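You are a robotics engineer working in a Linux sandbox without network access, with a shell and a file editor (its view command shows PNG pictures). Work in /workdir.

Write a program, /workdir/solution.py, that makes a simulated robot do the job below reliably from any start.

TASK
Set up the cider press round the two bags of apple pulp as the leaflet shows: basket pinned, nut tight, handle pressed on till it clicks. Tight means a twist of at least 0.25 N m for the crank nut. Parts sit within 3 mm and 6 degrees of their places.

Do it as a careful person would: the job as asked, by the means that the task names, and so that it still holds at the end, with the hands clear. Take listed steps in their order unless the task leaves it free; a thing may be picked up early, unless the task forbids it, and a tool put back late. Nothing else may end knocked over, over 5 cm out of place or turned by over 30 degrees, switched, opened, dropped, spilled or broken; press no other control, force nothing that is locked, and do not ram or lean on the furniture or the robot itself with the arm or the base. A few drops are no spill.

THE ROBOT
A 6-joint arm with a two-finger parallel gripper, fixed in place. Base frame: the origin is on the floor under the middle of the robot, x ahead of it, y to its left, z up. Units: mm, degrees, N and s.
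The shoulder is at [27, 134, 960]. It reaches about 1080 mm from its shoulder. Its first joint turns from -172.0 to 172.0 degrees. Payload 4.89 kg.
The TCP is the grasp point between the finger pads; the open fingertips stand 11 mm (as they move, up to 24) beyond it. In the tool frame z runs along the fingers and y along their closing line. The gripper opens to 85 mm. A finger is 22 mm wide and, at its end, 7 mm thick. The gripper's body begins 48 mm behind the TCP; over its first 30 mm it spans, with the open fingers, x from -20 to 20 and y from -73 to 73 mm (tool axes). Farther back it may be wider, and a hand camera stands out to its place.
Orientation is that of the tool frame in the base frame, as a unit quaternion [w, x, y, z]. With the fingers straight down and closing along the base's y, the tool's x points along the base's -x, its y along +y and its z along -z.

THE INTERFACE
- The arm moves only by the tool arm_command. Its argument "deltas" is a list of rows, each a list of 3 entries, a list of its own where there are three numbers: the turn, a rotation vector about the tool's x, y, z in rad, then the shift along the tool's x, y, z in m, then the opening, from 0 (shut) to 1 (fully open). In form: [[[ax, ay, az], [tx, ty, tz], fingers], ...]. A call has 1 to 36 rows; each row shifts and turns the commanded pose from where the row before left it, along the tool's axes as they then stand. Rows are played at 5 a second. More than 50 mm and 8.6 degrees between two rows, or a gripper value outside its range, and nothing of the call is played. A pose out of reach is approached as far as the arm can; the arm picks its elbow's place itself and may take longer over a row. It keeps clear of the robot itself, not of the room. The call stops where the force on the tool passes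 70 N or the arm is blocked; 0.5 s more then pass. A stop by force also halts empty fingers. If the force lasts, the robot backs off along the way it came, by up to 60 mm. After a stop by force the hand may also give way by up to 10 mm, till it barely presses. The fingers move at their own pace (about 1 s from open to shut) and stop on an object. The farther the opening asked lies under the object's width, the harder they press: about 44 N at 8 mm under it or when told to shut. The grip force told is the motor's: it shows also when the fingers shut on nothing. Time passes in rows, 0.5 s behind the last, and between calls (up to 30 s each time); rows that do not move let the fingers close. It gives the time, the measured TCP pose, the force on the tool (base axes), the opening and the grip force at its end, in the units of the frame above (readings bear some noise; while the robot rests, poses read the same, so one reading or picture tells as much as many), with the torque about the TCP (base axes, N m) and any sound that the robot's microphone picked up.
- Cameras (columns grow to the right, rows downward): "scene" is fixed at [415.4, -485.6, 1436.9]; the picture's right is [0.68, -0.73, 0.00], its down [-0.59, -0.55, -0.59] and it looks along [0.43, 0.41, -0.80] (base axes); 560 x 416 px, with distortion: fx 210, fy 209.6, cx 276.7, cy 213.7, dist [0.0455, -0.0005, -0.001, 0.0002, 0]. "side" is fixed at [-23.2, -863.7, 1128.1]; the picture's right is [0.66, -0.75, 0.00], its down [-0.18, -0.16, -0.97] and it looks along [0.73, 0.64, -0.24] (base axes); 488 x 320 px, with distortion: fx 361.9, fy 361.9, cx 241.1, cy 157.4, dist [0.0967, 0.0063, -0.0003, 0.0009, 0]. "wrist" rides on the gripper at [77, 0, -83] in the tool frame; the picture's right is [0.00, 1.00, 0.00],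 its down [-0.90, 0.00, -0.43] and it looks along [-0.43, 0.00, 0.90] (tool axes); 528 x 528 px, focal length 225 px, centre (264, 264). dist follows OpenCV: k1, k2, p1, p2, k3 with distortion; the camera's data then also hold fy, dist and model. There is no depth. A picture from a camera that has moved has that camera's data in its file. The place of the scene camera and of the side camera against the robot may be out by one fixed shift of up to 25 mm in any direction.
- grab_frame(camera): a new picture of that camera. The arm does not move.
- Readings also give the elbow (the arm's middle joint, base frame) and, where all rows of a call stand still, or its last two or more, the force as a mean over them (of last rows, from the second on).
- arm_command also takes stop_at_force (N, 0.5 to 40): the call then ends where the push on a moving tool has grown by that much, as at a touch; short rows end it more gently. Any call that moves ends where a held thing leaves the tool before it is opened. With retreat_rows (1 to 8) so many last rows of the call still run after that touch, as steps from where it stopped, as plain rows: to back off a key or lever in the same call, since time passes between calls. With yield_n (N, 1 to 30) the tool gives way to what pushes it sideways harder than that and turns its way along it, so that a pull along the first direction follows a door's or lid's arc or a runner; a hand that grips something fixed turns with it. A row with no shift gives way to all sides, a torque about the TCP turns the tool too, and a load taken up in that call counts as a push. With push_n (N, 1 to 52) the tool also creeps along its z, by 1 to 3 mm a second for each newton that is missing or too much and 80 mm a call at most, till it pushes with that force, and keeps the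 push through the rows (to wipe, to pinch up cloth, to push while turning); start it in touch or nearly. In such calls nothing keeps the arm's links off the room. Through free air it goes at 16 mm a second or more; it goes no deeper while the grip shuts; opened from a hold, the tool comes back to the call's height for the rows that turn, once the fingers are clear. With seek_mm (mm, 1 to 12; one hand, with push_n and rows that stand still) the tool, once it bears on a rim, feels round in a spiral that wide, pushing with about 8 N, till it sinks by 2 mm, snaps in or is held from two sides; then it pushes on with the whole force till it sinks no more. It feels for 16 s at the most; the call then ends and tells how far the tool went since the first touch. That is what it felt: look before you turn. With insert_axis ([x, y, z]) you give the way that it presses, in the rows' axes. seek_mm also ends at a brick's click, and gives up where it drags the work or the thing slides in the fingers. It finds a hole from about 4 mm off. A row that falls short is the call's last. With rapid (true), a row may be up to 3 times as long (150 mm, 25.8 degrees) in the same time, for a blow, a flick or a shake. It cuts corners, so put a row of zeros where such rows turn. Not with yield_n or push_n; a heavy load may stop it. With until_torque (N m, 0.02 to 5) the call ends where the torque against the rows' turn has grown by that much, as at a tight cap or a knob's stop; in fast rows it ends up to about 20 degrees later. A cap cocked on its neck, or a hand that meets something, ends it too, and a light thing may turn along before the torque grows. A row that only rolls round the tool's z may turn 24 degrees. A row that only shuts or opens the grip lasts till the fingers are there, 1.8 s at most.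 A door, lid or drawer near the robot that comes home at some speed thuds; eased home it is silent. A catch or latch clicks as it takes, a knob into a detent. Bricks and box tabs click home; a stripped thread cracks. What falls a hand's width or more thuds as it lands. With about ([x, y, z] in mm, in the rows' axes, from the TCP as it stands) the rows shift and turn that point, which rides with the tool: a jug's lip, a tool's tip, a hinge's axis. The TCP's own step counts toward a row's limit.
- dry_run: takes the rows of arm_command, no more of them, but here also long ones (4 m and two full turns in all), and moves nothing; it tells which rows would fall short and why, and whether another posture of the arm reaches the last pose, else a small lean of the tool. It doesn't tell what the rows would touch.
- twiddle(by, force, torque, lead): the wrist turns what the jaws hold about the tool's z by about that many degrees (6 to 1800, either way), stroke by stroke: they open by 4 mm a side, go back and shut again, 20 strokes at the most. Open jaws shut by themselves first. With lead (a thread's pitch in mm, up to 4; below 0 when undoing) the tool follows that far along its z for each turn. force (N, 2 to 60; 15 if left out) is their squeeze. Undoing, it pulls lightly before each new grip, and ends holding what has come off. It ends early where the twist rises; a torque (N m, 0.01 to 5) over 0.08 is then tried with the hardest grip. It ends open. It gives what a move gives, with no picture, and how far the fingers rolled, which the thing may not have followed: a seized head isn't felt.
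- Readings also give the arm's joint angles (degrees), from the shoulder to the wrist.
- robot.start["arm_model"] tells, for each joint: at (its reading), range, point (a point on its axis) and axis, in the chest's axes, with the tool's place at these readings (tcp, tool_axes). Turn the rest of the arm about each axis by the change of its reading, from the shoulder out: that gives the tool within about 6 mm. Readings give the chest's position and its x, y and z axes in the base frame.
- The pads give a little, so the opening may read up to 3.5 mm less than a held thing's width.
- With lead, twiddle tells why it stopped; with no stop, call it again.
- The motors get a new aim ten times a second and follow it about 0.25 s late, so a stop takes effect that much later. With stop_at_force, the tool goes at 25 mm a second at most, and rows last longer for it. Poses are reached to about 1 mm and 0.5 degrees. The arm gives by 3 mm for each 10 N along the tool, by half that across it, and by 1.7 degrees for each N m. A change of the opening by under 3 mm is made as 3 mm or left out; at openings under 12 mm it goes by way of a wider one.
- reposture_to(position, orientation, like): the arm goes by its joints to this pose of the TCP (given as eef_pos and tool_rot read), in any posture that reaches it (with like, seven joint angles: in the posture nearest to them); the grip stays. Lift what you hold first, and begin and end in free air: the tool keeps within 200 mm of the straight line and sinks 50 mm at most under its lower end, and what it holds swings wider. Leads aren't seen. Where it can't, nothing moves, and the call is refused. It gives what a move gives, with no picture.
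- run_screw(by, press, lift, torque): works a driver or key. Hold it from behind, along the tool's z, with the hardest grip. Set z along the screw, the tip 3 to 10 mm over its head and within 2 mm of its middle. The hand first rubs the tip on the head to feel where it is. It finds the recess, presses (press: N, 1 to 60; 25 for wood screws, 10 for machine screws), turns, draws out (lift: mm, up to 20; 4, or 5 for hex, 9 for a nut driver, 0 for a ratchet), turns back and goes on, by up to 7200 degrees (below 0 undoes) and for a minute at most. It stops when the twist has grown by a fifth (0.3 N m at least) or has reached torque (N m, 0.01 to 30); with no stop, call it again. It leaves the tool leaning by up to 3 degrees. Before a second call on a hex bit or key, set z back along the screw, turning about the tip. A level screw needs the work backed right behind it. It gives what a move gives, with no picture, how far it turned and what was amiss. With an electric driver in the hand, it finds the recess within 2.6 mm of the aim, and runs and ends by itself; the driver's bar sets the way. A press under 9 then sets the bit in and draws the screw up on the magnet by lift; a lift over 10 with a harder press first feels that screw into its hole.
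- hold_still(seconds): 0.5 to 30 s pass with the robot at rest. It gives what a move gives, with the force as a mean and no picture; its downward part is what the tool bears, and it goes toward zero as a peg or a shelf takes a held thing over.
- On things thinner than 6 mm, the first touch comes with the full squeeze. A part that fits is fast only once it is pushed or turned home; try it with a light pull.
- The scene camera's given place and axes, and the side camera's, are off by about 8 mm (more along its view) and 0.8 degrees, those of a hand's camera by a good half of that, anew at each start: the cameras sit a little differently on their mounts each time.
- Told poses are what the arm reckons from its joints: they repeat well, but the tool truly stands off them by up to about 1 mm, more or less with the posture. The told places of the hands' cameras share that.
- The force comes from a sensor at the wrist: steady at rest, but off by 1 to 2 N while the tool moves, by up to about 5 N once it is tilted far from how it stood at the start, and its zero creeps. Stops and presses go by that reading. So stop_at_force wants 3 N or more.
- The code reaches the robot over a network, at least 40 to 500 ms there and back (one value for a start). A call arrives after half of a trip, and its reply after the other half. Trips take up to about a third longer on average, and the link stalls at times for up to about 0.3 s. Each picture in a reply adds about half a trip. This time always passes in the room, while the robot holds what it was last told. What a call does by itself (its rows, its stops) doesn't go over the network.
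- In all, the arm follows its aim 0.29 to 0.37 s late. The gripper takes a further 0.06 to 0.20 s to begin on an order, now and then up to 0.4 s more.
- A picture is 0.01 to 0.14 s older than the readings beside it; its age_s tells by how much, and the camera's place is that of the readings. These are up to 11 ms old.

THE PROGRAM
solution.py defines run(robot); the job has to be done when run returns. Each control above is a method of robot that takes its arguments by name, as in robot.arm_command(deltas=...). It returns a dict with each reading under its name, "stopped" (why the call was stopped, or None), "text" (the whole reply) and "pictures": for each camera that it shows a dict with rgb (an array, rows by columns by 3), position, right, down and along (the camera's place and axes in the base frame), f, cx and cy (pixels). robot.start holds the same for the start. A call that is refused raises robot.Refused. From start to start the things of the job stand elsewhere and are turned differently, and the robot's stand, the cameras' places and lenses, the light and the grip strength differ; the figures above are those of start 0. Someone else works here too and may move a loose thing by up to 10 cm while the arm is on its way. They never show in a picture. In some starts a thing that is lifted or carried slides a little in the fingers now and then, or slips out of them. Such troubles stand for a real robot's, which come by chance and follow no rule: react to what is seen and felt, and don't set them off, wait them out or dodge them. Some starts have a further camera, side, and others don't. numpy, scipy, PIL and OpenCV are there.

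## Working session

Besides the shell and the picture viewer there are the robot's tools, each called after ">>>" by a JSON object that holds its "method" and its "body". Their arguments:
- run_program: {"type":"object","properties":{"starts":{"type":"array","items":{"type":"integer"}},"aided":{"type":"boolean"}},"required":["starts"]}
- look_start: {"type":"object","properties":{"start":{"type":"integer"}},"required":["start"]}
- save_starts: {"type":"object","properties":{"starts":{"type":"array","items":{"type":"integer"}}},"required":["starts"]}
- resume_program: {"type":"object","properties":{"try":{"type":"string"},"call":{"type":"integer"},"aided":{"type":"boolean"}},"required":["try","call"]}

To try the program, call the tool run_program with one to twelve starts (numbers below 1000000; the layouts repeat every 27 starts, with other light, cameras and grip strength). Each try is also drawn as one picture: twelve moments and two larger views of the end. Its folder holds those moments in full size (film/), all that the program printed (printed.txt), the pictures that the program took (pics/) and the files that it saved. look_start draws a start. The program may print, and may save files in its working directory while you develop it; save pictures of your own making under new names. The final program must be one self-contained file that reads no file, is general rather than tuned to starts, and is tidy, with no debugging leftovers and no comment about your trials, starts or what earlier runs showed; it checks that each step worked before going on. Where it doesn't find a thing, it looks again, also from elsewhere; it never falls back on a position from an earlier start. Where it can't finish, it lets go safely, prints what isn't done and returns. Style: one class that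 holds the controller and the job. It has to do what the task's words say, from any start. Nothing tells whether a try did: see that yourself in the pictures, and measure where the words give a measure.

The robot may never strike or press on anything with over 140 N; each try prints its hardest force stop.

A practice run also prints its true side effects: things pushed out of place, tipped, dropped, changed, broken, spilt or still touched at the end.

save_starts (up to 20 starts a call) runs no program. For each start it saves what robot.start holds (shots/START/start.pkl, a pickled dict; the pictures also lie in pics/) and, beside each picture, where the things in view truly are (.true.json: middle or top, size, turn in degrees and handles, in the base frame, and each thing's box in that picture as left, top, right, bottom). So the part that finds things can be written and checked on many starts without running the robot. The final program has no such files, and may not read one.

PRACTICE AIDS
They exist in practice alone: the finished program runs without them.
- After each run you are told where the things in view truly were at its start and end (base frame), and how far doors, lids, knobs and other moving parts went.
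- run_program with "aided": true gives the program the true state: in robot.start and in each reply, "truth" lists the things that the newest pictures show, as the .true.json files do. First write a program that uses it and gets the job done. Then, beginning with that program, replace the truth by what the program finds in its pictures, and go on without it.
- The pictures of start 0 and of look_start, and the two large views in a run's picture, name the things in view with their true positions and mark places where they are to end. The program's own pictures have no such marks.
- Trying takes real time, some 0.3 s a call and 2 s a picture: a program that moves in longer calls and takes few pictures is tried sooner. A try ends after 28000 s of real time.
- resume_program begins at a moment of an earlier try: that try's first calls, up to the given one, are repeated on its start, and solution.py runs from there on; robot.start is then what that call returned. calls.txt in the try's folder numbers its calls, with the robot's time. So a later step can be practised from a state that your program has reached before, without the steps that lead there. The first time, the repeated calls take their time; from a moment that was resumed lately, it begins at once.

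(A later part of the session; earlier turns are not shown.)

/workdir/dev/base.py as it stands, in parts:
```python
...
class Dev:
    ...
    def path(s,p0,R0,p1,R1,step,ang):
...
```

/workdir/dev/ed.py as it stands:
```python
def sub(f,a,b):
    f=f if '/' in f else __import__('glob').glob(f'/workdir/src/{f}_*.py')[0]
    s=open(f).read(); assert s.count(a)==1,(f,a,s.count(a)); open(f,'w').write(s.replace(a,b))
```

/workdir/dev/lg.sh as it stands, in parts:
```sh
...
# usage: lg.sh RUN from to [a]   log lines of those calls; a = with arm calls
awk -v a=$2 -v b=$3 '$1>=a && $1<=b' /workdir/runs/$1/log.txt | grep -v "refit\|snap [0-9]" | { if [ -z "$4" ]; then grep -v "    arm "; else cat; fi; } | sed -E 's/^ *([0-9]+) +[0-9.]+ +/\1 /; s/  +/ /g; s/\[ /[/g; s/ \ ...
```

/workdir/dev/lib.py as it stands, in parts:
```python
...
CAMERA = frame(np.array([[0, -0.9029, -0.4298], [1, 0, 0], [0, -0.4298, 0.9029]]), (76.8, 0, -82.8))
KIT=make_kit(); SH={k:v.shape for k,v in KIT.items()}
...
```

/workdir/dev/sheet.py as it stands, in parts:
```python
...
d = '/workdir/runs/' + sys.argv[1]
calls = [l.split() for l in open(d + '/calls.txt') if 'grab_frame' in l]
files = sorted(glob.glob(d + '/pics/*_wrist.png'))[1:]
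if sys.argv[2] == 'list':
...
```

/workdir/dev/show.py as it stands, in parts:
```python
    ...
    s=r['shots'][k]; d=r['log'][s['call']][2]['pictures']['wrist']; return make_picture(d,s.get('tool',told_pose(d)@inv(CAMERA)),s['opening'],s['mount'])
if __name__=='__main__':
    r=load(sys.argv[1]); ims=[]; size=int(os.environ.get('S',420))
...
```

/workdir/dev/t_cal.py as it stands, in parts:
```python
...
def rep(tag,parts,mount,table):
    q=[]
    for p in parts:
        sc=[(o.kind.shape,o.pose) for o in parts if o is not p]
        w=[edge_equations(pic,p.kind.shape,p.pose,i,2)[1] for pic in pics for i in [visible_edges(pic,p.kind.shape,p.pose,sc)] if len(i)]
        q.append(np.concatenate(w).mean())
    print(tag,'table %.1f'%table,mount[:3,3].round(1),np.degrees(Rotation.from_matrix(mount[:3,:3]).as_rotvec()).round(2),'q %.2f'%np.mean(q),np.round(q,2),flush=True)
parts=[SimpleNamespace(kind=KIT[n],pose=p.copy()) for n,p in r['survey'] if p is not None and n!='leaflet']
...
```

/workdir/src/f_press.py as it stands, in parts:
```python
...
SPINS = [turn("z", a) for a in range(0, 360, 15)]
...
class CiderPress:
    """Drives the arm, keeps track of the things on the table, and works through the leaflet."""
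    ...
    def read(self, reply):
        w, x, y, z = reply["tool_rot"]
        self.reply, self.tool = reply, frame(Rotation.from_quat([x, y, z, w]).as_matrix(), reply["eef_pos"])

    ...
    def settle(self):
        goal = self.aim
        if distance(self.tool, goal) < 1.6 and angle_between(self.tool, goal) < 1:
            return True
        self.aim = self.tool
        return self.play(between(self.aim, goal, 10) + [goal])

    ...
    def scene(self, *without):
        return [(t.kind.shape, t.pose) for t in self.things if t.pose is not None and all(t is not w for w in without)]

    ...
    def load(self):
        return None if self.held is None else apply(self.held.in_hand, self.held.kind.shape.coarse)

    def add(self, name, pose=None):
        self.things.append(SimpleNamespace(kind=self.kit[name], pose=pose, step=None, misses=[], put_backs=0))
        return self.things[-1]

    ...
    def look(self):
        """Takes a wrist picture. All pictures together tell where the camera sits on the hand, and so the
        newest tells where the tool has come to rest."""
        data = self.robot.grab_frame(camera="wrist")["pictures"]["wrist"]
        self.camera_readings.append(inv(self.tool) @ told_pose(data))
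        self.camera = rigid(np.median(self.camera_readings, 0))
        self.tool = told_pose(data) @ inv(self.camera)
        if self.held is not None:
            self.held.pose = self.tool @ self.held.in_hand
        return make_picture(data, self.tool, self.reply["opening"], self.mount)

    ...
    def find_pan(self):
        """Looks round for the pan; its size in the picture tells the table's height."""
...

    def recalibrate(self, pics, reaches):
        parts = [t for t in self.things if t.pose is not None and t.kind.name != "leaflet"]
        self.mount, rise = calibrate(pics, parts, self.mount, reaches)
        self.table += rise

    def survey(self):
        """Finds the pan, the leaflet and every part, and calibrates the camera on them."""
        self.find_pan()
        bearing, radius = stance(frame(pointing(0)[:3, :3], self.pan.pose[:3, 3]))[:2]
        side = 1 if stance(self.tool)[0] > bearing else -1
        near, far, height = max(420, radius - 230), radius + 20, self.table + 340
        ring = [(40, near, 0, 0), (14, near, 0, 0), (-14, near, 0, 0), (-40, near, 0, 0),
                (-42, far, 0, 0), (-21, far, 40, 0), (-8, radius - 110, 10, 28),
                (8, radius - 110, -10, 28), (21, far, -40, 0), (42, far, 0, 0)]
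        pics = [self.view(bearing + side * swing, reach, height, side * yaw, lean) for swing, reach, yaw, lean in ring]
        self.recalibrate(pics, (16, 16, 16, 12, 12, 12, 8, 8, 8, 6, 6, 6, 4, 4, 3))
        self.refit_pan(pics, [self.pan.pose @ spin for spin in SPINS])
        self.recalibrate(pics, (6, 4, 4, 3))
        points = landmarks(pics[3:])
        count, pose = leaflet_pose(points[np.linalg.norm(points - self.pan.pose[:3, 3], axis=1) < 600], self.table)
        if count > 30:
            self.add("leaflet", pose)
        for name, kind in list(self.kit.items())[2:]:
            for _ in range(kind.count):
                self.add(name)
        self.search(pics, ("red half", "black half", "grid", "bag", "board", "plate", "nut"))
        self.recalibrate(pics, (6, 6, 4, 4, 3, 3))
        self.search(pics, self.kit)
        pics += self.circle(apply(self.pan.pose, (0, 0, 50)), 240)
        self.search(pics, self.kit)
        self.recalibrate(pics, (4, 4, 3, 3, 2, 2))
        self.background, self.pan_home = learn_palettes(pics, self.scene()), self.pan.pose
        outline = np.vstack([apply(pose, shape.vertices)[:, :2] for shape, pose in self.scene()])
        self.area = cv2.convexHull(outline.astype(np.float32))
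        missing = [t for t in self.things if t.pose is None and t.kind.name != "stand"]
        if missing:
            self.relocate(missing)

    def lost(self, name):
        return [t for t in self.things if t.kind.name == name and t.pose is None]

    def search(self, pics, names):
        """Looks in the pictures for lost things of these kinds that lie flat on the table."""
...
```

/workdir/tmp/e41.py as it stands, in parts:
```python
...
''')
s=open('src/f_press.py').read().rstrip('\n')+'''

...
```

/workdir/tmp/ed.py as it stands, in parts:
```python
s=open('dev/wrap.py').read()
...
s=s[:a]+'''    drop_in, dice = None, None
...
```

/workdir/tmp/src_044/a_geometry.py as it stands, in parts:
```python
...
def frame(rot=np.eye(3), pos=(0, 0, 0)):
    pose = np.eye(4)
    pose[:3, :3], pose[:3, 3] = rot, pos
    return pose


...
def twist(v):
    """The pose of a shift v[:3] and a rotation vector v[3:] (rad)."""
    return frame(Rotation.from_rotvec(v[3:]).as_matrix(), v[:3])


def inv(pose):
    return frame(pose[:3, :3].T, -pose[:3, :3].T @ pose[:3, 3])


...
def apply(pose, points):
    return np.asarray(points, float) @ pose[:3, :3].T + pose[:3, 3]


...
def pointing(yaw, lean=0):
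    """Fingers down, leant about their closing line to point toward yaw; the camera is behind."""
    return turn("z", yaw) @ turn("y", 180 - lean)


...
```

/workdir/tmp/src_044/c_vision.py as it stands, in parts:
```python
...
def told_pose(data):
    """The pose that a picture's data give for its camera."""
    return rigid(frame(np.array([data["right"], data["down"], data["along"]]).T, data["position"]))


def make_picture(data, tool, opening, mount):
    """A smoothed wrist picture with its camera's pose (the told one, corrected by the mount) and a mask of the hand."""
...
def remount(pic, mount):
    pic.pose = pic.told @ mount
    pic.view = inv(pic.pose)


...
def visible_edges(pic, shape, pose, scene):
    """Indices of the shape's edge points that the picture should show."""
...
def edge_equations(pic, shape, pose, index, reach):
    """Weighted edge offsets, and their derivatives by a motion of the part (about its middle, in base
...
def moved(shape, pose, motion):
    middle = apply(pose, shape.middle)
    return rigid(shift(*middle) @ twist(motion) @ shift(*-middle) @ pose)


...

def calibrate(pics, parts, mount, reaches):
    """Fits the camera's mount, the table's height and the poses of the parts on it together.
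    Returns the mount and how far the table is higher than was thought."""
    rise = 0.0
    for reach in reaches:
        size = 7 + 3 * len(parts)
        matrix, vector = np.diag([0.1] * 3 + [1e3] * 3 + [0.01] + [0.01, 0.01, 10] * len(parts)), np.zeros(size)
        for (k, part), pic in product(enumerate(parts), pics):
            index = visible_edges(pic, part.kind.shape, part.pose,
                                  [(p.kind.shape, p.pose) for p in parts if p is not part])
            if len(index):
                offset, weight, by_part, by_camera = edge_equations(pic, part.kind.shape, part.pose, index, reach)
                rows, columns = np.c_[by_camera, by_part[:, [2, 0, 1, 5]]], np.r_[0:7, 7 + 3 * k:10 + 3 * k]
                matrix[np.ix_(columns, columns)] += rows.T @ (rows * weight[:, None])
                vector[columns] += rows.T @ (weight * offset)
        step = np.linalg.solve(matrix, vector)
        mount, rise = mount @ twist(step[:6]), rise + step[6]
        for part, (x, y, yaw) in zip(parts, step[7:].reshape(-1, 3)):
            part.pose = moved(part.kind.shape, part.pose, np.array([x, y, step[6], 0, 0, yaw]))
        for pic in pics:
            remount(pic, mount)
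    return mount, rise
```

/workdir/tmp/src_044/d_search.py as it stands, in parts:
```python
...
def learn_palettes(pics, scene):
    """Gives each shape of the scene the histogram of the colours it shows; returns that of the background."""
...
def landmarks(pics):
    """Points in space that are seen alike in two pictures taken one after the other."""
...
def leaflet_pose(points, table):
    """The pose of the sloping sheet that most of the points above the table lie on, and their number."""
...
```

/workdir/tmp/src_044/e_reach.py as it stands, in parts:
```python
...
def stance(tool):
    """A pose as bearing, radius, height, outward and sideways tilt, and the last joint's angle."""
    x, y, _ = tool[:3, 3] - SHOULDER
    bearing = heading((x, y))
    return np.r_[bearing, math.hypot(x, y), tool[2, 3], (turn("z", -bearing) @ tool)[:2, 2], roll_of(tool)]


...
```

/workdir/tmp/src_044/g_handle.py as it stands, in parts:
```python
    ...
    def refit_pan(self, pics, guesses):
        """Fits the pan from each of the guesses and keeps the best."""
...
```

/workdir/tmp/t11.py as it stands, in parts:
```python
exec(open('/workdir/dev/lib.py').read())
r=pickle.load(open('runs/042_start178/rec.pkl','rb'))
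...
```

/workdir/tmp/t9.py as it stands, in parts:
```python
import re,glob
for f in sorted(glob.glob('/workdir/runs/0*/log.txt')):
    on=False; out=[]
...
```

```bash
cd /workdir; ls runs/*/rec.pkl | wc -l; ls runs/*/rec.pkl | tail -45 | tr '\n' ' '; grep -n "def refit_pan" -A22 src/g_handle.py; cat dev/ed.py; grep -n "def twist" -A6 src/a_geometry.py; grep -n "def paint\b" -A28 src/d_search.py;  grep -n "def suspects" -A45 src/d_search.py
```

```text
80
runs/018_start59/rec.pkl runs/018_start61/rec.pkl runs/019_start52/rec.pkl runs/019_start62/rec.pkl runs/019_start63/rec.pkl runs/019_start65/rec.pkl runs/019_start71/rec.pkl runs/019_start72/rec.pkl runs/020_start78/rec.pkl runs/020_start80/rec.pkl runs/020_start87/rec.pkl runs/020_start89/rec.pkl runs/020_start91/rec.pkl runs/020_start93/rec.pkl runs/020_start94/rec.pkl runs/021_start68/rec.pkl runs/021_start76/rec.pkl runs/021_start81/rec.pkl runs/021_start82/rec.pkl runs/021_start83/rec.pkl runs/021_start84/rec.pkl runs/021_start85/rec.pkl runs/022_start82/rec.pkl runs/024_start107/rec.pkl runs/024_start108/rec.pkl runs/024_start109/rec.pkl runs/024_start110/rec.pkl runs/024_start111/rec.pkl runs/024_start112/rec.pkl runs/024_start113/rec.pkl runs/025_start114/rec.pkl runs/025_start115/rec.pkl runs/025_start116/rec.pkl runs/025_start117/rec.pkl runs/025_start118/rec.pkl runs/025_start119/rec.pkl runs/025_start120/rec.pkl runs/034_start151/rec.pkl runs/034_start154/rec.pkl runs/040_start178/rec.pkl runs/040_start181/rec.pkl runs/041_start178/rec.pkl runs/042_start178/rec.pkl runs/043_start178/rec.pkl runs/045_start186/rec.pkl 101:    def refit_pan(self, pics, guesses):
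102-        """Fits the pan from each of the guesses and keeps the best."""
103-        shape = self.pan.kind.shape
104-        for pic in pics:
105-            paint(pic, self.table, self.middle)
106-        fits = [fit(pics, shape, guess, ON_TABLE, (), (10, 7, 5, 3)) for guess in guesses]
107-        NOTE("turned", np.array([100 * t[1] * (1 + paint_match(pics, shape, t[0], ())) for t in fits[:24]]).round())
108-        self.carry_along(self.pan, max(fits, key=lambda f: f[1] * (1 + paint_match(pics, shape, f[0], ())))[0])
109-
110-    def carry_along(self, base, pose):
111-        """Notes a new pose of the pan or a stand; the parts on the pan go with it."""
112-        before, base.pose = base.pose, levelled(pose, self.table)
113-        for thing in self.things:
114-            if base is self.pan and thing.step is not None and thing is not self.held:
115-                thing.pose = base.pose @ inv(before) @ thing.pose
116-
117-    def misfit(self, step):
118-        """A step's part's offset from its place, and the angle by which it is turned or tilted."""
119-        off, shape = inv(self.place_of(step)) @ step.thing.pose, step.thing.kind.shape
120-        period = 180 if step.kind == "block" else 360
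121-        spin = 0 if shape.round or step.kind == "nut" else wrapped(heading(off[:, 0]), period)
122-        return apply(off, shape.middle) - shape.middle, max(abs(spin), np.degrees(np.arccos(min(1, off[2, 2]))))
123-
def sub(f,a,b):
    f=f if '/' in f else __import__('glob').glob(f'/workdir/src/{f}_*.py')[0]
    s=open(f).read(); assert s.count(a)==1,(f,a,s.count(a)); open(f,'w').write(s.replace(a,b))
46:def twist(v):
47-    """The pose of a shift v[:3] and a rotation vector v[3:] (rad)."""
48-    return frame(Rotation.from_rotvec(v[3:]).as_matrix(), v[:3])
49-
50-
51-def inv(pose):
52-    return frame(pose[:3, :3].T, -pose[:3, :3].T @ pose[:3, 3])
12:def paint(pic, table, spot):
13-    """Notes each pixel's colour and how well it matches each paint, taking the table round the spot as grey."""
14-    logs = np.log(pic.soft + 6)
15-    ground = on_plane(pic, np.stack(np.meshgrid(*[np.arange(n) for n in logs.shape[1::-1]]), -1)[::4, ::4], table)
16-    apart = np.where(pic.hand[::4, ::4], np.inf, np.linalg.norm(ground[..., :2] - spot[:2], axis=2))
17-    sample = logs[::4, ::4][apart <= max(300, np.quantile(apart, 0.1))]
18-    chroma = sample - sample[:, 1:2]
19-    plain = np.abs(chroma - np.median(chroma, 0)).max(1)
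20-    red, green, blue = np.moveaxis(logs - np.median(sample[plain <= np.quantile(plain, 0.4)], 0), -1, 0)
21-    a, b, light = red - green + 0.08 * ramp(pic.soft[..., 0], 247, 253), blue - green, green  # red is clipped first
22-    bright = min(0.15, np.quantile(light, 0.999) - 0.03)
23-    bins = ((a + 0.3) / 0.06, (b + 1.5) / 0.06, (light + 2.4) / 0.25)
24-    pic.colours = np.ravel_multi_index([c.astype(int) for c in bins], COLOUR_BINS, mode="clip").astype(np.int16)
25-    scarlet = ramp(a + b, 0.17, 0.32)
26-    warm = ramp(a - b, 0.1, 0.22) * (1 - scarlet)
27-    paints = {
28-        "blue": ramp(b - a, 0.15, 0.3), "red": scarlet, "black": ramp(-light, 0.3, 0.7) * (1 - scarlet),
29-        "white": ramp(light, min(0.03, bright - 0.04), bright) * ramp(a - b, 0.35, 0.25),
30-        "pulp": warm * ramp(a, 0.36, 0.26) * ramp(a, 0, 0.05),
31-        "gold": warm * ramp(a + b, 0, -0.08), "wood": warm * ramp(a, 0.08, 0.16),
32-        "brown": warm * ramp(a, 0.05, 0.12) * ramp(1.6 * a + b, -0.08, 0.02)}
33-    pic.paints = {name: match.astype(np.float16) for name, match in paints.items()}
34-    pic.paints["spout"] = pic.paints["blue"]  # apart, so that it decides which way the pan is turned
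35-
36-
37-def shadow(points, eye, level):
38-    """Where points appear on a level plane, seen from the eye."""
39-    return eye[:2] + (points[..., :2] - eye[:2]) * (eye[2] - level) / np.maximum(eye[2] - points[..., 2:], 1)
40-
42:def suspects(pic, shape, rests, table, scene, most):
43-    """(score, pose) of the places on the table where the picture shows the shape's outline in its paints."""
44-    cell, eye = float(np.clip(shape.radius / 22, 1.5, 7)), pic.pose[:3, 3]
45-    n = int(min(1.5 * (eye[2] - table), 650) / cell)
46-    corner = eye[:2] - n * cell
47-    xs, ys = np.meshgrid(*[(c + np.arange(2 * n) * cell).astype(np.float32) for c in corner])
48-    seen = [xs * r[0] + ys * r[1] + np.float32(table * r[2] + r[3]) for r in pic.view[:3].astype(np.float32)]
49-    u, v = (seen[k] / np.maximum(seen[2], 1) * np.float32(pic.f) + np.float32(pic.centre[k]) for k in (0, 1))
50-    own = np.max([pic.paints[p].astype(np.float32) for p in shape.paints], 0) - 0.5
51-    own[pic.hand] = 0
52-    own[render(pic, scene)[1] > 0] = -0.25
53-    own = cv2.remap(own, u, v, cv2.INTER_LINEAR)
54-    size = int(shape.radius / cell) | 1
55-    patch = cv2.blur(np.maximum(own, 0), (size, size)) - cv2.blur(np.maximum(own, 0), (2 * size + 1, 2 * size + 1))
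56-    rows, columns = np.nonzero((patch > 0.012) & (patch == cv2.dilate(patch, np.ones((size + 4, size + 4), np.uint8))))
57-    found = []
58-    for k in np.argsort(-patch[rows, columns])[:most]:
59-        spot = shadow(np.r_[corner + np.array([columns[k], rows[k]]) * cell, table], eye, table + shape.middle[2])
60-        tries = [best_outline(own, corner, cell, eye, shape, shift(*spot, table) @ rest, table, 1.0) for rest in rests]
61-        tries = [best_outline(own, corner, cell, eye, shape, pose, table, 0.3)
62-                 for _, pose in sorted(tries, key=lambda t: -t[0])[:len(tries) // 2 + 1]]
63-        least = max(0.25, max(score for score, _ in tries) - 0.15)
64-        tries = [(score + fit([pic], shape, pose, ON_TABLE, (), (4, 3))[1], pose)
65-                 for score, pose in tries if score > least]
66-        found += sorted(tries, key=lambda t: -t[0])[:2]
67-    return found
68-
69-
70-def best_outline(own, corner, cell, eye, shape, pose, table, play):
71-    """Slides the shape's outline about the pose over a top view of its paints; gives score and pose."""
72-    share = (apply(pose, shape.middle)[2] - table) / (eye[2] - table)
73-    points = np.vstack(list(shape.paints.values()))
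74-    cells = np.round((shadow(apply(pose, points), eye, table) - corner) / cell).astype(int)
75-    low = cells.min(0) - 4
76-    width, depth = cells.max(0) + 5 - low
77-    play = int(play * shape.radius / cell)
78-    if max(width, depth) > 300:
79-        return 0, pose
80-    inside = np.zeros((depth, width), np.uint8)
81-    inside[cells[:, 1] - low[1], cells[:, 0] - low[0]] = 1
82-    inside = cv2.morphologyEx(inside, cv2.MORPH_CLOSE, np.ones((5, 5), np.uint8))
83-    ring = cv2.dilate(inside, np.ones((7, 7), np.uint8)) - inside
84-    window = cv2.warpAffine(own, np.array([[1.0, 0, play - low[0]], [0, 1, play - low[1]]]),
85-                            (width + 2 * play, depth + 2 * play))
86-    template = (inside / inside.sum() - ring / ring.sum()).astype(np.float32)
87-    _, score, _, at = cv2.minMaxLoc(cv2.matchTemplate(window, template, cv2.TM_CCORR))
```

```bash
cd /workdir; cat > dev/t_survey2.py <<'P'
# replays the survey on a run's pictures, with the camera's told place spoiled; usage: t_survey2.py run[:seed] ...
exec(open('/workdir/dev/lib.py').read())
import json
def NOTE(*a):
    if os.environ.get('V'): print(*a)
def shots(run):
    d='/workdir/runs/'+run
    times=[float(l.split()[1]) for l in open(d+'/calls.txt') if 'grab_frame' in l][:40]
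    files=sorted(glob.glob(d+'/pics/*_wrist.png'),key=lambda f:int(os.path.basename(f).split('_')[0]))[1:]
    n=next(k for k in range(10,30) if times[k+1]-times[k]>12)+1
    m=next((k for k in range(n+2,n+5) if times[k+1]-times[k]>5.5),n+4)+1
    data=[dict(json.load(open(f[:-3]+'json')),rgb=cv2.imread(f)[:,:,::-1].copy()) for f in files[:m]]
    return data[:n-10],data[n-10:n],data[n:m]
def show(m): return '%s %s'%(m[:3,3].round(1),np.degrees(Rotation.from_matrix(m[:3,:3]).as_rotvec()).round(2))
class Replay(CiderPress):
    def __init__(s,run,spoil):
        s.first,s.ring,s.round=shots(run); s.spoil=spoil; s.pics=[]
        super().__init__(SimpleNamespace(start=dict(tool_rot=[0,0,1,0],eef_pos=[400,200,1100],opening=85)))
        for k in KIT.values(): k.shape.palette=None
    def pic(s,d):
        T=told_pose(d)@inv(s.spoil); s.tool=told_pose(d)@inv(CAMERA)
        d=dict(d,right=T[:3,0],down=T[:3,1],along=T[:3,2],position=T[:3,3])
        s.pics.append(make_picture(d,T@inv(CAMERA),85,s.mount)); return s.pics[-1]
    def view(s,*a):
        if s.pan is None: return s.pic(s.first.pop(0) if len(s.first)>1 else s.first[0])
        return s.pic(s.ring.pop(0))
    def circle(s,*a): return [s.pic(d) for d in s.round]
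    def relocate(s,lost): pass
    def recalibrate(s,pics,*a):
        r=super().recalibrate(pics,*a); NOTE('   cal',sum(t.pose is not None for t in s.things),'table %.1f'%s.table,show(inv(s.spoil)@s.mount)); return r
    def quality(s):
        parts=[t for t in s.things if t.pose is not None and t.kind.name!='leaflet']; q=[]
        for p in parts:
            sc=[(o.kind.shape,o.pose) for o in parts if o is not p]
            w=[edge_equations(pic,p.kind.shape,p.pose,i,2)[1] for pic in s.pics[-14:] for i in [visible_edges(pic,p.kind.shape,p.pose,sc)] if len(i)]
            q.append((np.concatenate(w).mean() if w else 0,p.kind.name))
        return 'q %.2f pan %.2f worst %.2f %s'%(np.mean([a for a,_ in q]),q[0][0],*min(q))
if __name__=='__main__':
    for a in sys.argv[1:]:
        run,_,seed=a.partition(':'); spoil=np.eye(4); t0=time.time()
        if seed:
            g=np.random.default_rng(int(seed)); k=float(os.environ.get('K',1))
            spoil=twist(np.r_[g.normal(size=3)*(5,5,8)*k,np.radians(g.normal(size=3)*0.4*k)])
        c=Replay(run,spoil)
        try: c.survey()
        except CiderPress.Unfinished as e: print(a,e); continue
        print(a,'table %.1f'%c.table,show(c.mount),c.quality(),[t.kind.name for t in c.things if t.pose is None],'%.0fs'%(time.time()-t0),flush=True)
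P
export OMP_NUM_THREADS=1 OPENBLAS_NUM_THREADS=1; (V=1 python3 dev/t_survey2.py 044_start186 > tmp/a.txt 2>&1 &  V=1 python3 dev/t_survey2.py 045_start186 > tmp/b.txt 2>&1; wait); cat tmp/a.txt tmp/b.txt; ls -d runs/03[5-9]_* runs/044_* | tr '\n' ' '
```

```text
   cal 1 table 727.3 [-15.9  20.1  -2.4] [1.36 1.41 0.05]
turned [68. 46. 38. 39. 42. 43. 42. 44. 49. 48. 49. 49. 56. 47. 44. 45. 47. 46. 43. 44. 44. 44. 40. 48.]
   cal 1 table 728.3 [-13.5  20.2  -2. ] [1.24 1.15 0.02]
   cal 7 table 731.6 [-8.9 14.  -2.1] [ 0.03  0.44 -0.11]
   cal 14 table 732.6 [-6.7 12.8 -0.4] [-0.14  0.16 -0.2 ]
044_start186 table 732.6 [-6.7 12.8 -0.4] [-0.14  0.16 -0.2 ] q 0.43 pan 0.33 worst 0.33 pan ['black half', 'plate', 'stand', 'stand'] 41s
   cal 1 table 727.4 [-15.   21.3  -1.8] [1.48 1.29 0.08]
turned [68. 46. 39. 40. 43. 44. 43. 45. 49. 49. 49. 49. 57. 48. 45. 45. 47. 46. 44. 45. 45. 44. 41. 49.]
   cal 1 table 728.5 [-12.7  21.4  -1.6] [1.34 1.06 0.05]
   cal 8 table 732.1 [-8.  13.7 -1.5] [-0.01  0.34 -0.12]
   cal 16 table 733.5 [-5.  12.   0.5] [-0.25 -0.07 -0.27]
045_start186 table 733.5 [-5.  12.   0.5] [-0.25 -0.07 -0.27] q 0.46 pan 0.37 worst 0.35 red half ['stand', 'stand'] 34s
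runs/035_start151 runs/035_start154 runs/035_start155 runs/035_start156 runs/036_start157 runs/036_start158 runs/036_start159 runs/036_start160 runs/036_start161 runs/036_start162 runs/036_start163 runs/036_start164 runs/037_start165 runs/037_start166 runs/037_start167 runs/037_start168 runs/037_start169 runs/037_start170 runs/037_start171 runs/037_start172 runs/038_start173 runs/038_start174 runs/038_start175 runs/038_start176 runs/038_start177 runs/038_start179 runs/038_start180 runs/039_start178 runs/039_start181 runs/039_start197 runs/039_start203 runs/039_start210 runs/039_start222 runs/039_start234 runs/039_start247 runs/044_start181 runs/044_start182 runs/044_start183 runs/044_start184 runs/044_start185 runs/044_start186 runs/044_start187 runs/044_start205 
```

```bash
cd /workdir; python3 - <<'P'
exec(open('dev/ed.py').read())
s=open('src/c_vision.py').read()
i=s.index('def calibrate(')
s=s[:i]+'''def calibration_step(pics, parts, reach):
    """What brings the models' edges nearer to the pictures': a motion of the camera on its mount, a rise of
    the table, and (x, y, yaw) for each of the parts on it."""
    size = 7 + 3 * len(parts)
    matrix, vector = np.diag([0.1] * 3 + [1e3] * 3 + [0.01] + [0.01, 0.01, 10] * len(parts)), np.zeros(size)
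    for (k, part), pic in product(enumerate(parts), pics):
        index = visible_edges(pic, part.kind.shape, part.pose, [(p.kind.shape, p.pose) for p in parts if p is not part])
        if len(index):
            offset, weight, by_part, by_camera = edge_equations(pic, part.kind.shape, part.pose, index, reach)
            rows, columns = np.c_[by_camera, by_part[:, [2, 0, 1, 5]]], np.r_[0:7, 7 + 3 * k:10 + 3 * k]
            matrix[np.ix_(columns, columns)] += rows.T @ (rows * weight[:, None])
            vector[columns] += rows.T @ (weight * offset)
    step = np.linalg.solve(matrix, vector)
    return step[:6], step[6], step[7:].reshape(-1, 3)
'''
open('src/c_vision.py','w').write(s)
s=open('src/f_press.py').read()
i=s.index('    def recalibrate('); j=s.index('    def lost(')
s=s[:i]+'''    def recalibrate(self, pics, reaches):
        """Fits the camera's mount, the table's height and the parts' poses together, to the edges within
        each of the reaches in turn, till they settle."""
        parts = [t for t in self.things if t.pose is not None and t.kind.name != "leaflet"]
        for reach in reaches:
            for _ in range(10):
                motion, rise, slides = calibration_step(pics, parts, reach)
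                self.mount, self.table = self.mount @ twist(motion), self.table + rise
                for part, (x, y, yaw) in zip(parts, slides):
                    part.pose = moved(part.kind.shape, part.pose, np.array([x, y, rise, 0, 0, yaw]))
                for pic in pics:
                    remount(pic, self.mount)
                if np.linalg.norm(np.r_[motion[:3], rise]) < reach / 100:
                    break

    def find_parts(self, pics):
        """Finds all things round the pan afresh, the large ones first, and calibrates the camera on them."""
        self.things = [self.pan]
        self.refit_pan(pics, [self.pan.pose @ spin for spin in SPINS])
        self.recalibrate(pics, (12, 8, 6, 4, 3))
        points = landmarks(pics[3:])
        count, pose = leaflet_pose(points[np.linalg.norm(points - self.pan.pose[:3, 3], axis=1) < 600], self.table)
        if count > 30:
            self.add("leaflet", pose)
        for name, kind in list(self.kit.items())[2:]:
            for _ in range(kind.count):
                self.add(name)
        self.search(pics, ("red half", "black half", "grid", "bag", "board", "plate", "nut"))
        self.recalibrate(pics, (12, 8, 6, 4, 3))
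        self.search(pics, self.kit)

    def survey(self):
        """Finds the pan, the leaflet and every part, and calibrates the camera on them."""
        self.find_pan()
        bearing, radius = stance(frame(pointing(0)[:3, :3], self.pan.pose[:3, 3]))[:2]
        side = 1 if stance(self.tool)[0] > bearing else -1
        near, far, height = max(420, radius - 230), radius + 20, self.table + 340
        ring = [(40, near, 0, 0), (14, near, 0, 0), (-14, near, 0, 0), (-40, near, 0, 0),
                (-42, far, 0, 0), (-21, far, 40, 0), (-8, radius - 110, 10, 28),
                (8, radius - 110, -10, 28), (21, far, -40, 0), (42, far, 0, 0)]
        pics = [self.view(bearing + side * swing, reach, height, side * yaw, lean) for swing, reach, yaw, lean in ring]
        self.recalibrate(pics, (16, 12, 8))
        self.find_parts(pics)
        pics += self.circle(apply(self.pan.pose, (0, 0, 50)), 240)
        self.search(pics, self.kit)
        self.recalibrate(pics, (8, 4, 3, 2))
        self.background, self.pan_home = learn_palettes(pics, self.scene()), self.pan.pose
        outline = np.vstack([apply(pose, shape.vertices)[:, :2] for shape, pose in self.scene()])
        self.area = cv2.convexHull(outline.astype(np.float32))
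        missing = [t for t in self.things if t.pose is None and t.kind.name != "stand"]
        if missing:
            self.relocate(missing)

'''+s[j:]
open('src/f_press.py','w').write(s)
P
grep -n "calibrate" src/*.py; export OMP_NUM_THREADS=1 OPENBLAS_NUM_THREADS=1; (V=1 python3 dev/t_survey2.py 044_start186 044_start186:1 044_start186:2 > tmp/a.txt 2>&1 &  V=1 python3 dev/t_survey2.py 045_start186 044_start185 044_start184 044_start183 > tmp/b.txt 2>&1; wait); cat tmp/a.txt tmp/b.txt
```

```text
src/a_geometry.py:4:and located by fitting the model's edges; the same fit calibrates the camera and tells how a part
src/f_press.py:219:    def recalibrate(self, pics, reaches):
src/f_press.py:235:        """Finds all things round the pan afresh, the large ones first, and calibrates the camera on them."""
src/f_press.py:238:        self.recalibrate(pics, (12, 8, 6, 4, 3))
src/f_press.py:247:        self.recalibrate(pics, (12, 8, 6, 4, 3))
src/f_press.py:251:        """Finds the pan, the leaflet and every part, and calibrates the camera on them."""
src/f_press.py:260:        self.recalibrate(pics, (16, 12, 8))
src/f_press.py:264:        self.recalibrate(pics, (8, 4, 3, 2))
   cal 1 table 733.5 [-1.1 13.1  2.6] [-0.09 -0.52 -0.32]
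turned [97. 60. 50. 52. 55. 55. 54. 57. 61. 59. 58. 59. 73. 58. 54. 54. 55. 53. 51. 53. 54. 55. 51. 61.]
   cal 1 table 734.2 [-1.8 12.   2.3] [-0.31 -0.48 -0.32]
   cal 11 table 734.8 [-2.  10.3  2.3] [-0.55 -0.49 -0.34]
   cal 18 table 735.0 [-2.  10.1  2.2] [-0.54 -0.51 -0.34]
044_start186 table 735.0 [-2.  10.1  2.2] [-0.54 -0.51 -0.34] q 0.63 pan 0.51 worst 0.48 black half [] 28s
   cal 1 table 733.5 [-1.  13.   2.6] [-0.11 -0.53 -0.32]
turned [97. 60. 50. 52. 55. 55. 54. 57. 61. 59. 58. 60. 73. 58. 54. 54. 55. 53. 51. 53. 55. 56. 51. 61.]
   cal 1 table 734.2 [-1.8 12.1  2.3] [-0.31 -0.48 -0.32]
   cal 11 table 734.8 [-2.  10.3  2.3] [-0.55 -0.49 -0.34]
   cal 18 table 735.0 [-2.  10.2  2.2] [-0.54 -0.51 -0.34]
044_start186:1 table 735.0 [-0.3 14.3  4.7] [-1.06 -0.15 -0.16] q 0.63 pan 0.51 worst 0.48 black half [] 29s
   cal 1 table 733.5 [-1.1 13.1  2.6] [-0.1  -0.53 -0.32]
turned [97. 60. 50. 52. 55. 55. 54. 57. 61. 59. 58. 60. 73. 58. 54. 54. 55. 53. 51. 53. 55. 56. 51. 61.]
   cal 1 table 734.2 [-1.8 12.1  2.3] [-0.31 -0.48 -0.32]
   cal 11 table 734.8 [-2.  10.3  2.3] [-0.55 -0.49 -0.34]
   cal 18 table 735.0 [-2.  10.1  2.2] [-0.54 -0.51 -0.34]
044_start186:2 table 735.0 [-1.1  7.5 -1.3] [-1.52  0.21  0.13] q 0.63 pan 0.51 worst 0.48 black half [] 28s
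   cal 1 table 732.9 [-1.3 12.5  2.9] [-0.12 -0.52 -0.33]
turned [97. 60. 51. 53. 55. 55. 54. 57. 62. 59. 58. 60. 73. 59. 54. 54. 56. 53. 52. 53. 55. 55. 51. 61.]
   cal 1 table 733.8 [-1.9 11.7  2.6] [-0.32 -0.48 -0.32]
   cal 11 table 734.7 [-2.1 10.2  2.3] [-0.55 -0.49 -0.34]
   cal 18 table 735.0 [-2.  10.1  2.1] [-0.54 -0.5  -0.35]
045_start186 table 735.0 [-2.  10.1  2.1] [-0.54 -0.5  -0.35] q 0.64 pan 0.51 worst 0.49 black half [] 28s
   cal 1 table 733.4 [3.4 6.  1.3] [0.35 0.15 0.41]
turned [103.  65.  54.  56.  58.  56.  56.  60.  61.  59.  59.  62.  80.  67.  64.  67.  69.  64.  60.  62.  61.  59.  58.  68.]
   cal 1 table 733.7 [3.4 5.1 1.2] [0.24 0.14 0.42]
   cal 11 table 734.2 [3.2 5.  1. ] [0.24 0.17 0.44]
   cal 18 table 734.2 [3.  5.1 1. ] [0.24 0.16 0.46]
044_start185 table 734.2 [3.  5.1 1. ] [0.24 0.16 0.46] q 0.59 pan 0.53 worst 0.47 black half [] 35s
   cal 1 table 733.9 [5.5 0.1 3.2] [-0.01 -0.21  0.04]
turned [105.  65.  53.  58.  58.  57.  56.  59.  62.  63.  63.  67.  79.  64.  58.  60.  60.  57.  55.  56.  57.  56.  54.  64.]
   cal 1 table 733.7 [ 5.1 -1.4  3.6] [-0.2  -0.18  0.04]
   cal 11 table 734.3 [ 4.8 -0.8  3.4] [-0.15 -0.17  0.05]
   cal 18 table 734.3 [ 5.  -0.8  3.4] [-0.13 -0.17  0.03]
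044_start184 table 734.3 [ 5.  -0.8  3.4] [-0.13 -0.17  0.03] q 0.65 pan 0.54 worst 0.54 pan [] 28s
   cal 1 table 733.9 [  0.6  -2.5 -14.9] [ 0.64 -0.23  0.05]
turned [93. 57. 49. 53. 52. 53. 51. 55. 56. 54. 56. 60. 74. 60. 54. 55. 56. 55. 50. 53. 53. 52. 49. 58.]
   cal 1 table 734.0 [  0.6  -4.  -14.4] [ 0.36 -0.23  0.03]
   cal 11 table 734.8 [  0.5  -4.6 -14.8] [ 0.27 -0.24  0.04]
   cal 18 table 734.8 [  0.5  -4.7 -14.8] [ 0.26 -0.22  0.04]
044_start183 table 734.8 [  0.5  -4.7 -14.8] [ 0.26 -0.22  0.04] q 0.62 pan 0.49 worst 0.49 pan [] 26s
```

```bash
cd /workdir; export OMP_NUM_THREADS=1 OPENBLAS_NUM_THREADS=1; L=$(ls -d runs/03[5-9]_* runs/044_* | sed 's#runs/##' | awk '{print $1":"NR}'); A=$(echo "$L" | awk 'NR%2==0' | head -16); B=$(echo "$L" | awk 'NR%2==1' | head -16); (K=2 python3 dev/t_survey2.py $A > tmp/a.txt 2>&1 &  K=2 python3 dev/t_survey2.py $B > tmp/b.txt 2>&1; wait); cat tmp/a.txt tmp/b.txt
```

```text
035_start154:2 table 734.2 [  2.6  -6.9 -23.2] [-1.94  1.39  1.  ] q 0.60 pan 0.48 worst 0.48 pan [] 29s
035_start156:4 table 734.8 [-6.8 -2.4 14.8] [ 0.26 -1.45  0.07] q 0.56 pan 0.49 worst 0.48 block [] 31s
036_start158:6 table 734.8 [  8.5  15.6 -41.3] [-0.35  1.01  0.85] q 0.59 pan 0.47 worst 0.44 black half [] 32s
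036_start160:8 table 734.7 [-24.6 -17.3 -10.7] [-1.05 -1.96  0.03] q 0.63 pan 0.55 worst 0.54 black half [] 30s
036_start162:10 table 734.7 [-11.4  -9.4 -20.7] [-0.03 -0.76  0.33] q 0.57 pan 0.46 worst 0.42 black half [] 30s
036_start164:12 table 734.1 [-6.2 10.6 13.7] [ 0.96  1.52 -0.85] q 0.67 pan 0.58 worst 0.58 pan [] 27s
037_start166:14 table 734.5 [  6.5 -11.7 -29.7] [-2.71 -0.14  1.24] q 0.64 pan 0.55 worst 0.55 black half [] 28s
037_start168:16 table 734.7 [ 1.4  5.2 15.5] [ 0.61  1.72 -0.38] q 0.54 pan 0.43 worst 0.37 black half [] 31s
037_start170:18 table 734.6 [ -3.2 -11.4  -4.5] [-0.83  1.76  0.5 ] q 0.58 pan 0.47 worst 0.44 black half [] 30s
037_start172:20 table 734.3 [-6.4 13.4 21.3] [ 0.39  0.16 -0.84] q 0.64 pan 0.53 worst 0.53 pan [] 29s
038_start174:22 table 734.7 [-11.8  -8.6 -28.9] [-0.34  1.53 -1.18] q 0.64 pan 0.53 worst 0.53 pan [] 28s
038_start176:24 table 735.3 [13.2  4.6 -9.9] [ 0.09 -0.38  0.04] q 0.69 pan 0.60 worst 0.55 bag [] 25s
038_start179:26 table 735.3 [-19.6 -27.3  21.6] [ 0.93  1.07 -0.41] q 0.62 pan 0.59 worst 0.40 bag [] 30s
039_start178:28 table 734.6 [-12.    3.9  -7.8] [-0.45  0.58  1.35] q 0.55 pan 0.43 worst 0.39 black half [] 28s
039_start197:30 table 735.2 [19.4  6.3 -9. ] [-0.14 -0.57  2.04] q 0.63 pan 0.53 worst 0.53 pan [] 27s
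039_start210:32 table 734.9 [6.2 9.9 1.4] [ 0.32 -0.5  -1.51] q 0.66 pan 0.55 worst 0.55 pan [] 27s
035_start151:1 table 735.4 [6.6 8.  5.9] [-0.87  0.58  0.61] q 0.68 pan 0.61 worst 0.61 pan [] 31s
035_start155:3 table 734.5 [ 19.3 -27.1   1. ] [-0.52  0.05  0.35] q 0.54 pan 0.48 worst 0.44 black half [] 33s
036_start157:5 table 734.8 [ -6.4 -11.5   4. ] [0.36 0.74 0.24] q 0.60 pan 0.50 worst 0.45 pin [] 31s
036_start159:7 table 734.5 [ 0.8  4.9 -3.3] [-0.71 -0.92 -0.31] q 0.64 pan 0.51 worst 0.51 pan [] 29s
036_start161:9 table 734.3 [-12.6   4.3 -27.3] [ 0.75  1.64 -0.95] q 0.59 pan 0.47 worst 0.47 pan [] 29s
036_start163:11 table 734.8 [ 0.2 15.  18.9] [-0.2   0.09 -0.67] q 0.62 pan 0.52 worst 0.52 pan [] 28s
037_start165:13 table 734.6 [ 17.6 -30.3  17.8] [-0.21  1.16  0.43] q 0.56 pan 0.47 worst 0.44 black half [] 28s
037_start167:15 table 734.5 [-11.  -11.8   2.1] [-0.24  0.3   0.6 ] q 0.66 pan 0.60 worst 0.57 bag [] 40s
037_start169:17 table 734.1 [  8.9   2.  -11. ] [-1.46 -1.62  0.19] q 0.61 pan 0.49 worst 0.49 pan [] 28s
037_start171:19 table 734.9 [-3.2 13.9 10. ] [-0.73  0.69 -1.29] q 0.69 pan 0.59 worst 0.59 pan [] 28s
038_start173:21 table 734.8 [  9.1  16.1 -32.6] [ 1.19 -0.03 -0.68] q 0.66 pan 0.52 worst 0.52 pan [] 27s
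038_start175:23 table 734.7 [4.4 3.9 4.3] [-1.62  0.22 -1.56] q 0.65 pan 0.55 worst 0.52 bag [] 26s
038_start177:25 table 734.3 [ 2.6 -0.4 -3.6] [-1.84  0.48  0.77] q 0.61 pan 0.50 worst 0.49 black half [] 41s
038_start180:27 table 734.3 [10.1 14.  20.1] [-0.35  0.63 -0.29] q 0.60 pan 0.49 worst 0.49 pan [] 28s
039_start181:29 table 734.8 [-9.5  1.7 -8. ] [-0.14  0.11  0.28] q 0.67 pan 0.56 worst 0.54 bag [] 26s
039_start203:31 table 735.0 [-4.9  2.8 19.8] [-0.97  0.44  0.17] q 0.61 pan 0.49 worst 0.48 black half [] 31s
```

```bash
cd /workdir; python3 - <<'P'
exec(open('dev/ed.py').read())
sub('f','''        """Finds all things round the pan afresh, the large ones first, and calibrates the camera on them."""
        self.things = [self.pan]
''','''        """Finds which way the pan is turned, and all things round it, the large ones first."""
''')
P
grep -v "    arm \|refit\|snap \| pic \|in hand\|confirm\| pan 0\.\|at grasp\|width\|cand" runs/045_start186/log.txt | sed -E 's/^ *([0-9]+) +[0-9.]+ +/\1 /; s/  +/ /g' | awk '$1>93' | grep -v lowered | cut -c1-130 | head -90; cat dev/judge.py; tail -3 dev/ends.txt
```

```text
102 audit
113 ===== drain grid cost 2.5 lean 25 w 26 [ 5. -2.9 36.1] False
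123 landing [0. 0. 0.] 0
170 landing [0. 0. 0.] 0
172 landing [0. 0. 0.] 0
180 audit
191 ===== drain grid cost 2.5 lean 30 w 26 [-5.5 -3.2 36. ] False
193 relocate ['grid']
197 found [(0, array([173.1, 60.2, 11. ]), array([ 0., -0., 1.]))]
197 ===== drain grid cost 2.5 lean 30 w 26 [-5.5 -3.2 36. ] False
207 landing [0. 0. 6.] 0
208 SLIPPED grid [ 27. 12.6 190.4]
210 relocate ['grid']
224 found [(1, array([50.6, 14.5, 89. ]), array([-0.8, 0. , 0.7]))]
224 audit
234 ===== drain grid cost 5.9 lean 40 w 26 [-8.9 0. 34.9] (None, array([ 257.1, -691.7, 733.6]))
243 landing [0. 0. 0.] 0
251 ===== drain grid cost 2.4 lean 30 w 26 [ 6.3 0. 36. ] False
260 landing [0. 0. 6.] 0
292 misfit drain grid 0.42 0.35 227 [0.3 0.6 0.3] 0.21824259007227856
292 ===== back bag cost 0.7 lean 10 w 54.8 [-24.7 30.2 49.9] False
301 landing [0. 0. 0.] 0
348 landing [0. 0. 0.] 0
351 landing [0. 0. 0.] 0
359 audit
369 audited drain grid 0.55 1.24 [-0.2 -0.7 1. ] 0.2887180698714963
369 ===== back bag cost 0.7 lean 10 w 54.8 [24.7 30.2 49.9] False
379 landing [0. 0. 0.] 0
381 landing [0. 0. 0.] 0
397 centre 0.26 118 [-0.8 0.5] [-0.8 0.5] 0.2 0.2
398 centred 1 [-0.5 0.5 0.5] -0.3
403 misfit back bag 0.54 0.53 159 [0.1 0.1 0.2] 0.6419436591022816
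403 ===== front bag cost 2.4 lean 15 w 54.8 [25.8 30.3 50.5] False
412 landing [ 0. 14. 0.] 0
420 centre 0.37 117 [-0.7 -0.8] [-1.3 -0.2] -0.2 -1.0
421 centred 1 [-0.5 -0.4 -0.3] -0.0
426 misfit front bag 0.52 0.51 184 [ 0.1 12.9 0.1] 0.7327292358795034
426 push bag 0.1753119099818567
433 misfit front bag 0.36 0.34 164 [-0.4 -1.1 0.2] 1.9090942154307697
433 ===== black basket half cost 1.0 lean 0 w 7.8 [-21.6 60.5 86.2] False
443 landing [0. 0. 0.] 0
457 landing [0. 0. 0.] 0
465 centre 0.41 315 [-0.2 1.1] [-0. 0.1] 0.1 -0.3
465 centred 0 [-0. 0.1 0. ] -0.3
470 misfit black basket half 0.50 0.47 480 [ 0.3 -0. 0.4] 0.666429019394045
470 ===== red basket half cost 0.9 lean 0 w 7.8 [ 0. 64.2 86.2] False
480 no landing
481 landing [0. 0. 0.] 0
489 ===== red basket half cost 0.9 lean 0 w 7.8 [-21.6 60.5 86.2] False
498 no landing
499 landing [0. 0. 0.] 0
507 ===== red basket half cost 1.1 lean 0 w 7.8 [21.6 60.5 86.2] False
516 no landing
517 landing [0. 0. 0.] 0
525 ===== red basket half cost 1.1 lean 0 w 7.8 [-40.7 49.7 86.2] False
534 no landing
535 landing [0. 0. 0.] 0
543 ===== red basket half cost 1.3 lean 20 w 7.8 [-3.5 64.2 88.5] False
552 landing [0. 0. 0.] 0
560 centre 0.45 325 [ 0.5 -1.2] [ 0.4 -1.6] -0.2 0.1
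561 centred 1 [ 0.2 -0.6 -0.3] 0.1
566 misfit red basket half 0.49 0.45 596 [-1. -0.5 0.6] 0.4261409490190708
566 ===== left pin cost 3.5 lean 50 w 14.8 [-18.3 0. 44.8] False
576 landing [0. 0. 3.] 0
578 mate 0.44 329 [ 0.6 -0.1] 0.0
578 mate 0.51 557 [-0.8 0.2] 0.3
585 misfit left pin 0.50 0.45 71 [-0.1 -0.4 1.8] 0.4007868704411784
587 pressed [-0.2 0.7 1.4]
589 ===== right pin cost 5.2 lean 25 w 14.8 [-21. 0. 37.] False
599 landing [0. 0. 3.] 0
602 mate 0.52 284 [0.4 0.3] 0.5
602 mate 0.54 369 [0.1 1.3] 0.2
609 misfit right pin 0.54 0.47 42 [-0.3 0. -2.7] 0.27493195631244727
609 ===== back board cost 0.1 lean 5 w 13 [ 0. 37.6 41.6] False
618 landing [0. 0. 0.] 0
627 landing [0. 0. 0.] 0
629 landing [0. 0. 0.] 0
674 landing [0. 0. 0.] 0
716 landing [0. 0. 0.] 0
758 landing [0. 0. 0.] 0
800 landing [ 0. 23.1 -0.7] 20
802 landing [ 0. 23.1 -0.7] 20
810 relocate ['board']
814 found [(0, array([ 194.1, -128.8, 14.8]), array([-0., -0., 1.]))]
814 audit
825 audited back bag 0.45 0.42 [-0.4 0.4 0.4] 0.4852755213300668
825 audited front bag 0.47 0.43 [0. 1.4 2.5] 2.0168702832905483
825 AMISS front bag
825 audited black basket half 0.40 0.87 [-0.3 -0.1 0.9] 0.10482739010657519
825 audited red basket half 0.41 1.10 [-0.1 0.4 1.2] 0.3007530678319199
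"""Offsets from their places, from pasted true end positions: one line a start,
'start | pan x y z yaw | grid | bag | bag | black | red | pin | pin | board | board | block | block | plate | nut | handle'."""
import sys, numpy as np
names = "grid bag bag black red pin pin board board block block plate nut handle".split()
Z = dict(grid=782, bag=805, black=806, red=806, pin=823, board=846, block=857, plate=879, nut=904, handle=927)
for line in sys.stdin:
    if not line.strip(): continue
    s, pan, *rest = [np.array(p.split(), float) for p in line.split("|")]
    th = np.radians(pan[3]); R = np.array([[np.cos(th), -np.sin(th)], [np.sin(th), np.cos(th)]])
    o = pan[:2] + R @ (0, 12.8); out = []
    for n, p in zip(names, rest):
        q = R.T @ (p[:2] - o); yaw = p[3] - pan[3]; a = 0
        if n in ("bag", "board", "black", "red"):
            sgn = {"black": 1, "red": -1}.get(n, np.sign(q[1])); want = (0, sgn * {"bag": 29.2, "board": 30}.get(n, 30.8))
            a = (yaw - (0 if sgn > 0 else 180) + 180) % 360 - 180
        elif n in ("pin", "block"):
            want = (np.sign(q[0]) * (82.2 if n == "pin" else 28), 0); a = 0 if n == "pin" else (yaw + 90) % 180 - 90
        elif n in ("nut", "handle"):
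            c = np.radians(rest[12][3] - pan[3]); want = (6.4 if n == "nut" else 48) * np.array([np.cos(c), np.sin(c)])
        else: want = (0, 0)
        out.append((np.hypot(np.linalg.norm(q - want), p[2] - Z[n]), abs(a), n))
    w = sorted(out, reverse=True)
    print(int(s[0]), "worst", ", ".join("%s %.1f" % (n, d) for d, _, n in w[:3]), "| angle %.0f" % max(a for _, a, _ in out), "OK" if w[0][0] < 3 and max(a for _, a, _ in out) < 6 else "CHECK")
222|451 -592 820 -135|460 -601 782 -77|480 -621 805 -134|438 -579 805 46|482 -622 806 -135|438 -579 806 46|403 -659 823 -87|518 -541 823 -67|481 -621 846 -135|439 -579 846 45|480 -581 857 45|439 -620 857 -135|460 -601 879 -173|454 -604 904 -153|418 -622 927 -126
234|580 498 820 -48|590 507 782 12|567 487 805 132|611 526 805 -48|613 528 806 -48|566 487 806 132|644 446 823 -160|535 569 823 36|612 527 846 -48|566 487 846 132|608 487 857 132|570 528 857 132|589 508 879 -18|586 513 904 121|565 547 927 -34
247|513 582 820 -46|523 591 782 -18|501 572 805 136|542 611 805 -46|545 612 806 -46|500 570 806 134|579 532 823 -141|466 650 823 59|543 611 846 -46|500 570 846 134|502 610 857 -46|542 570 857 -46|522 590 879 -69|528 587 904 -40|559 561 927 -149
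```

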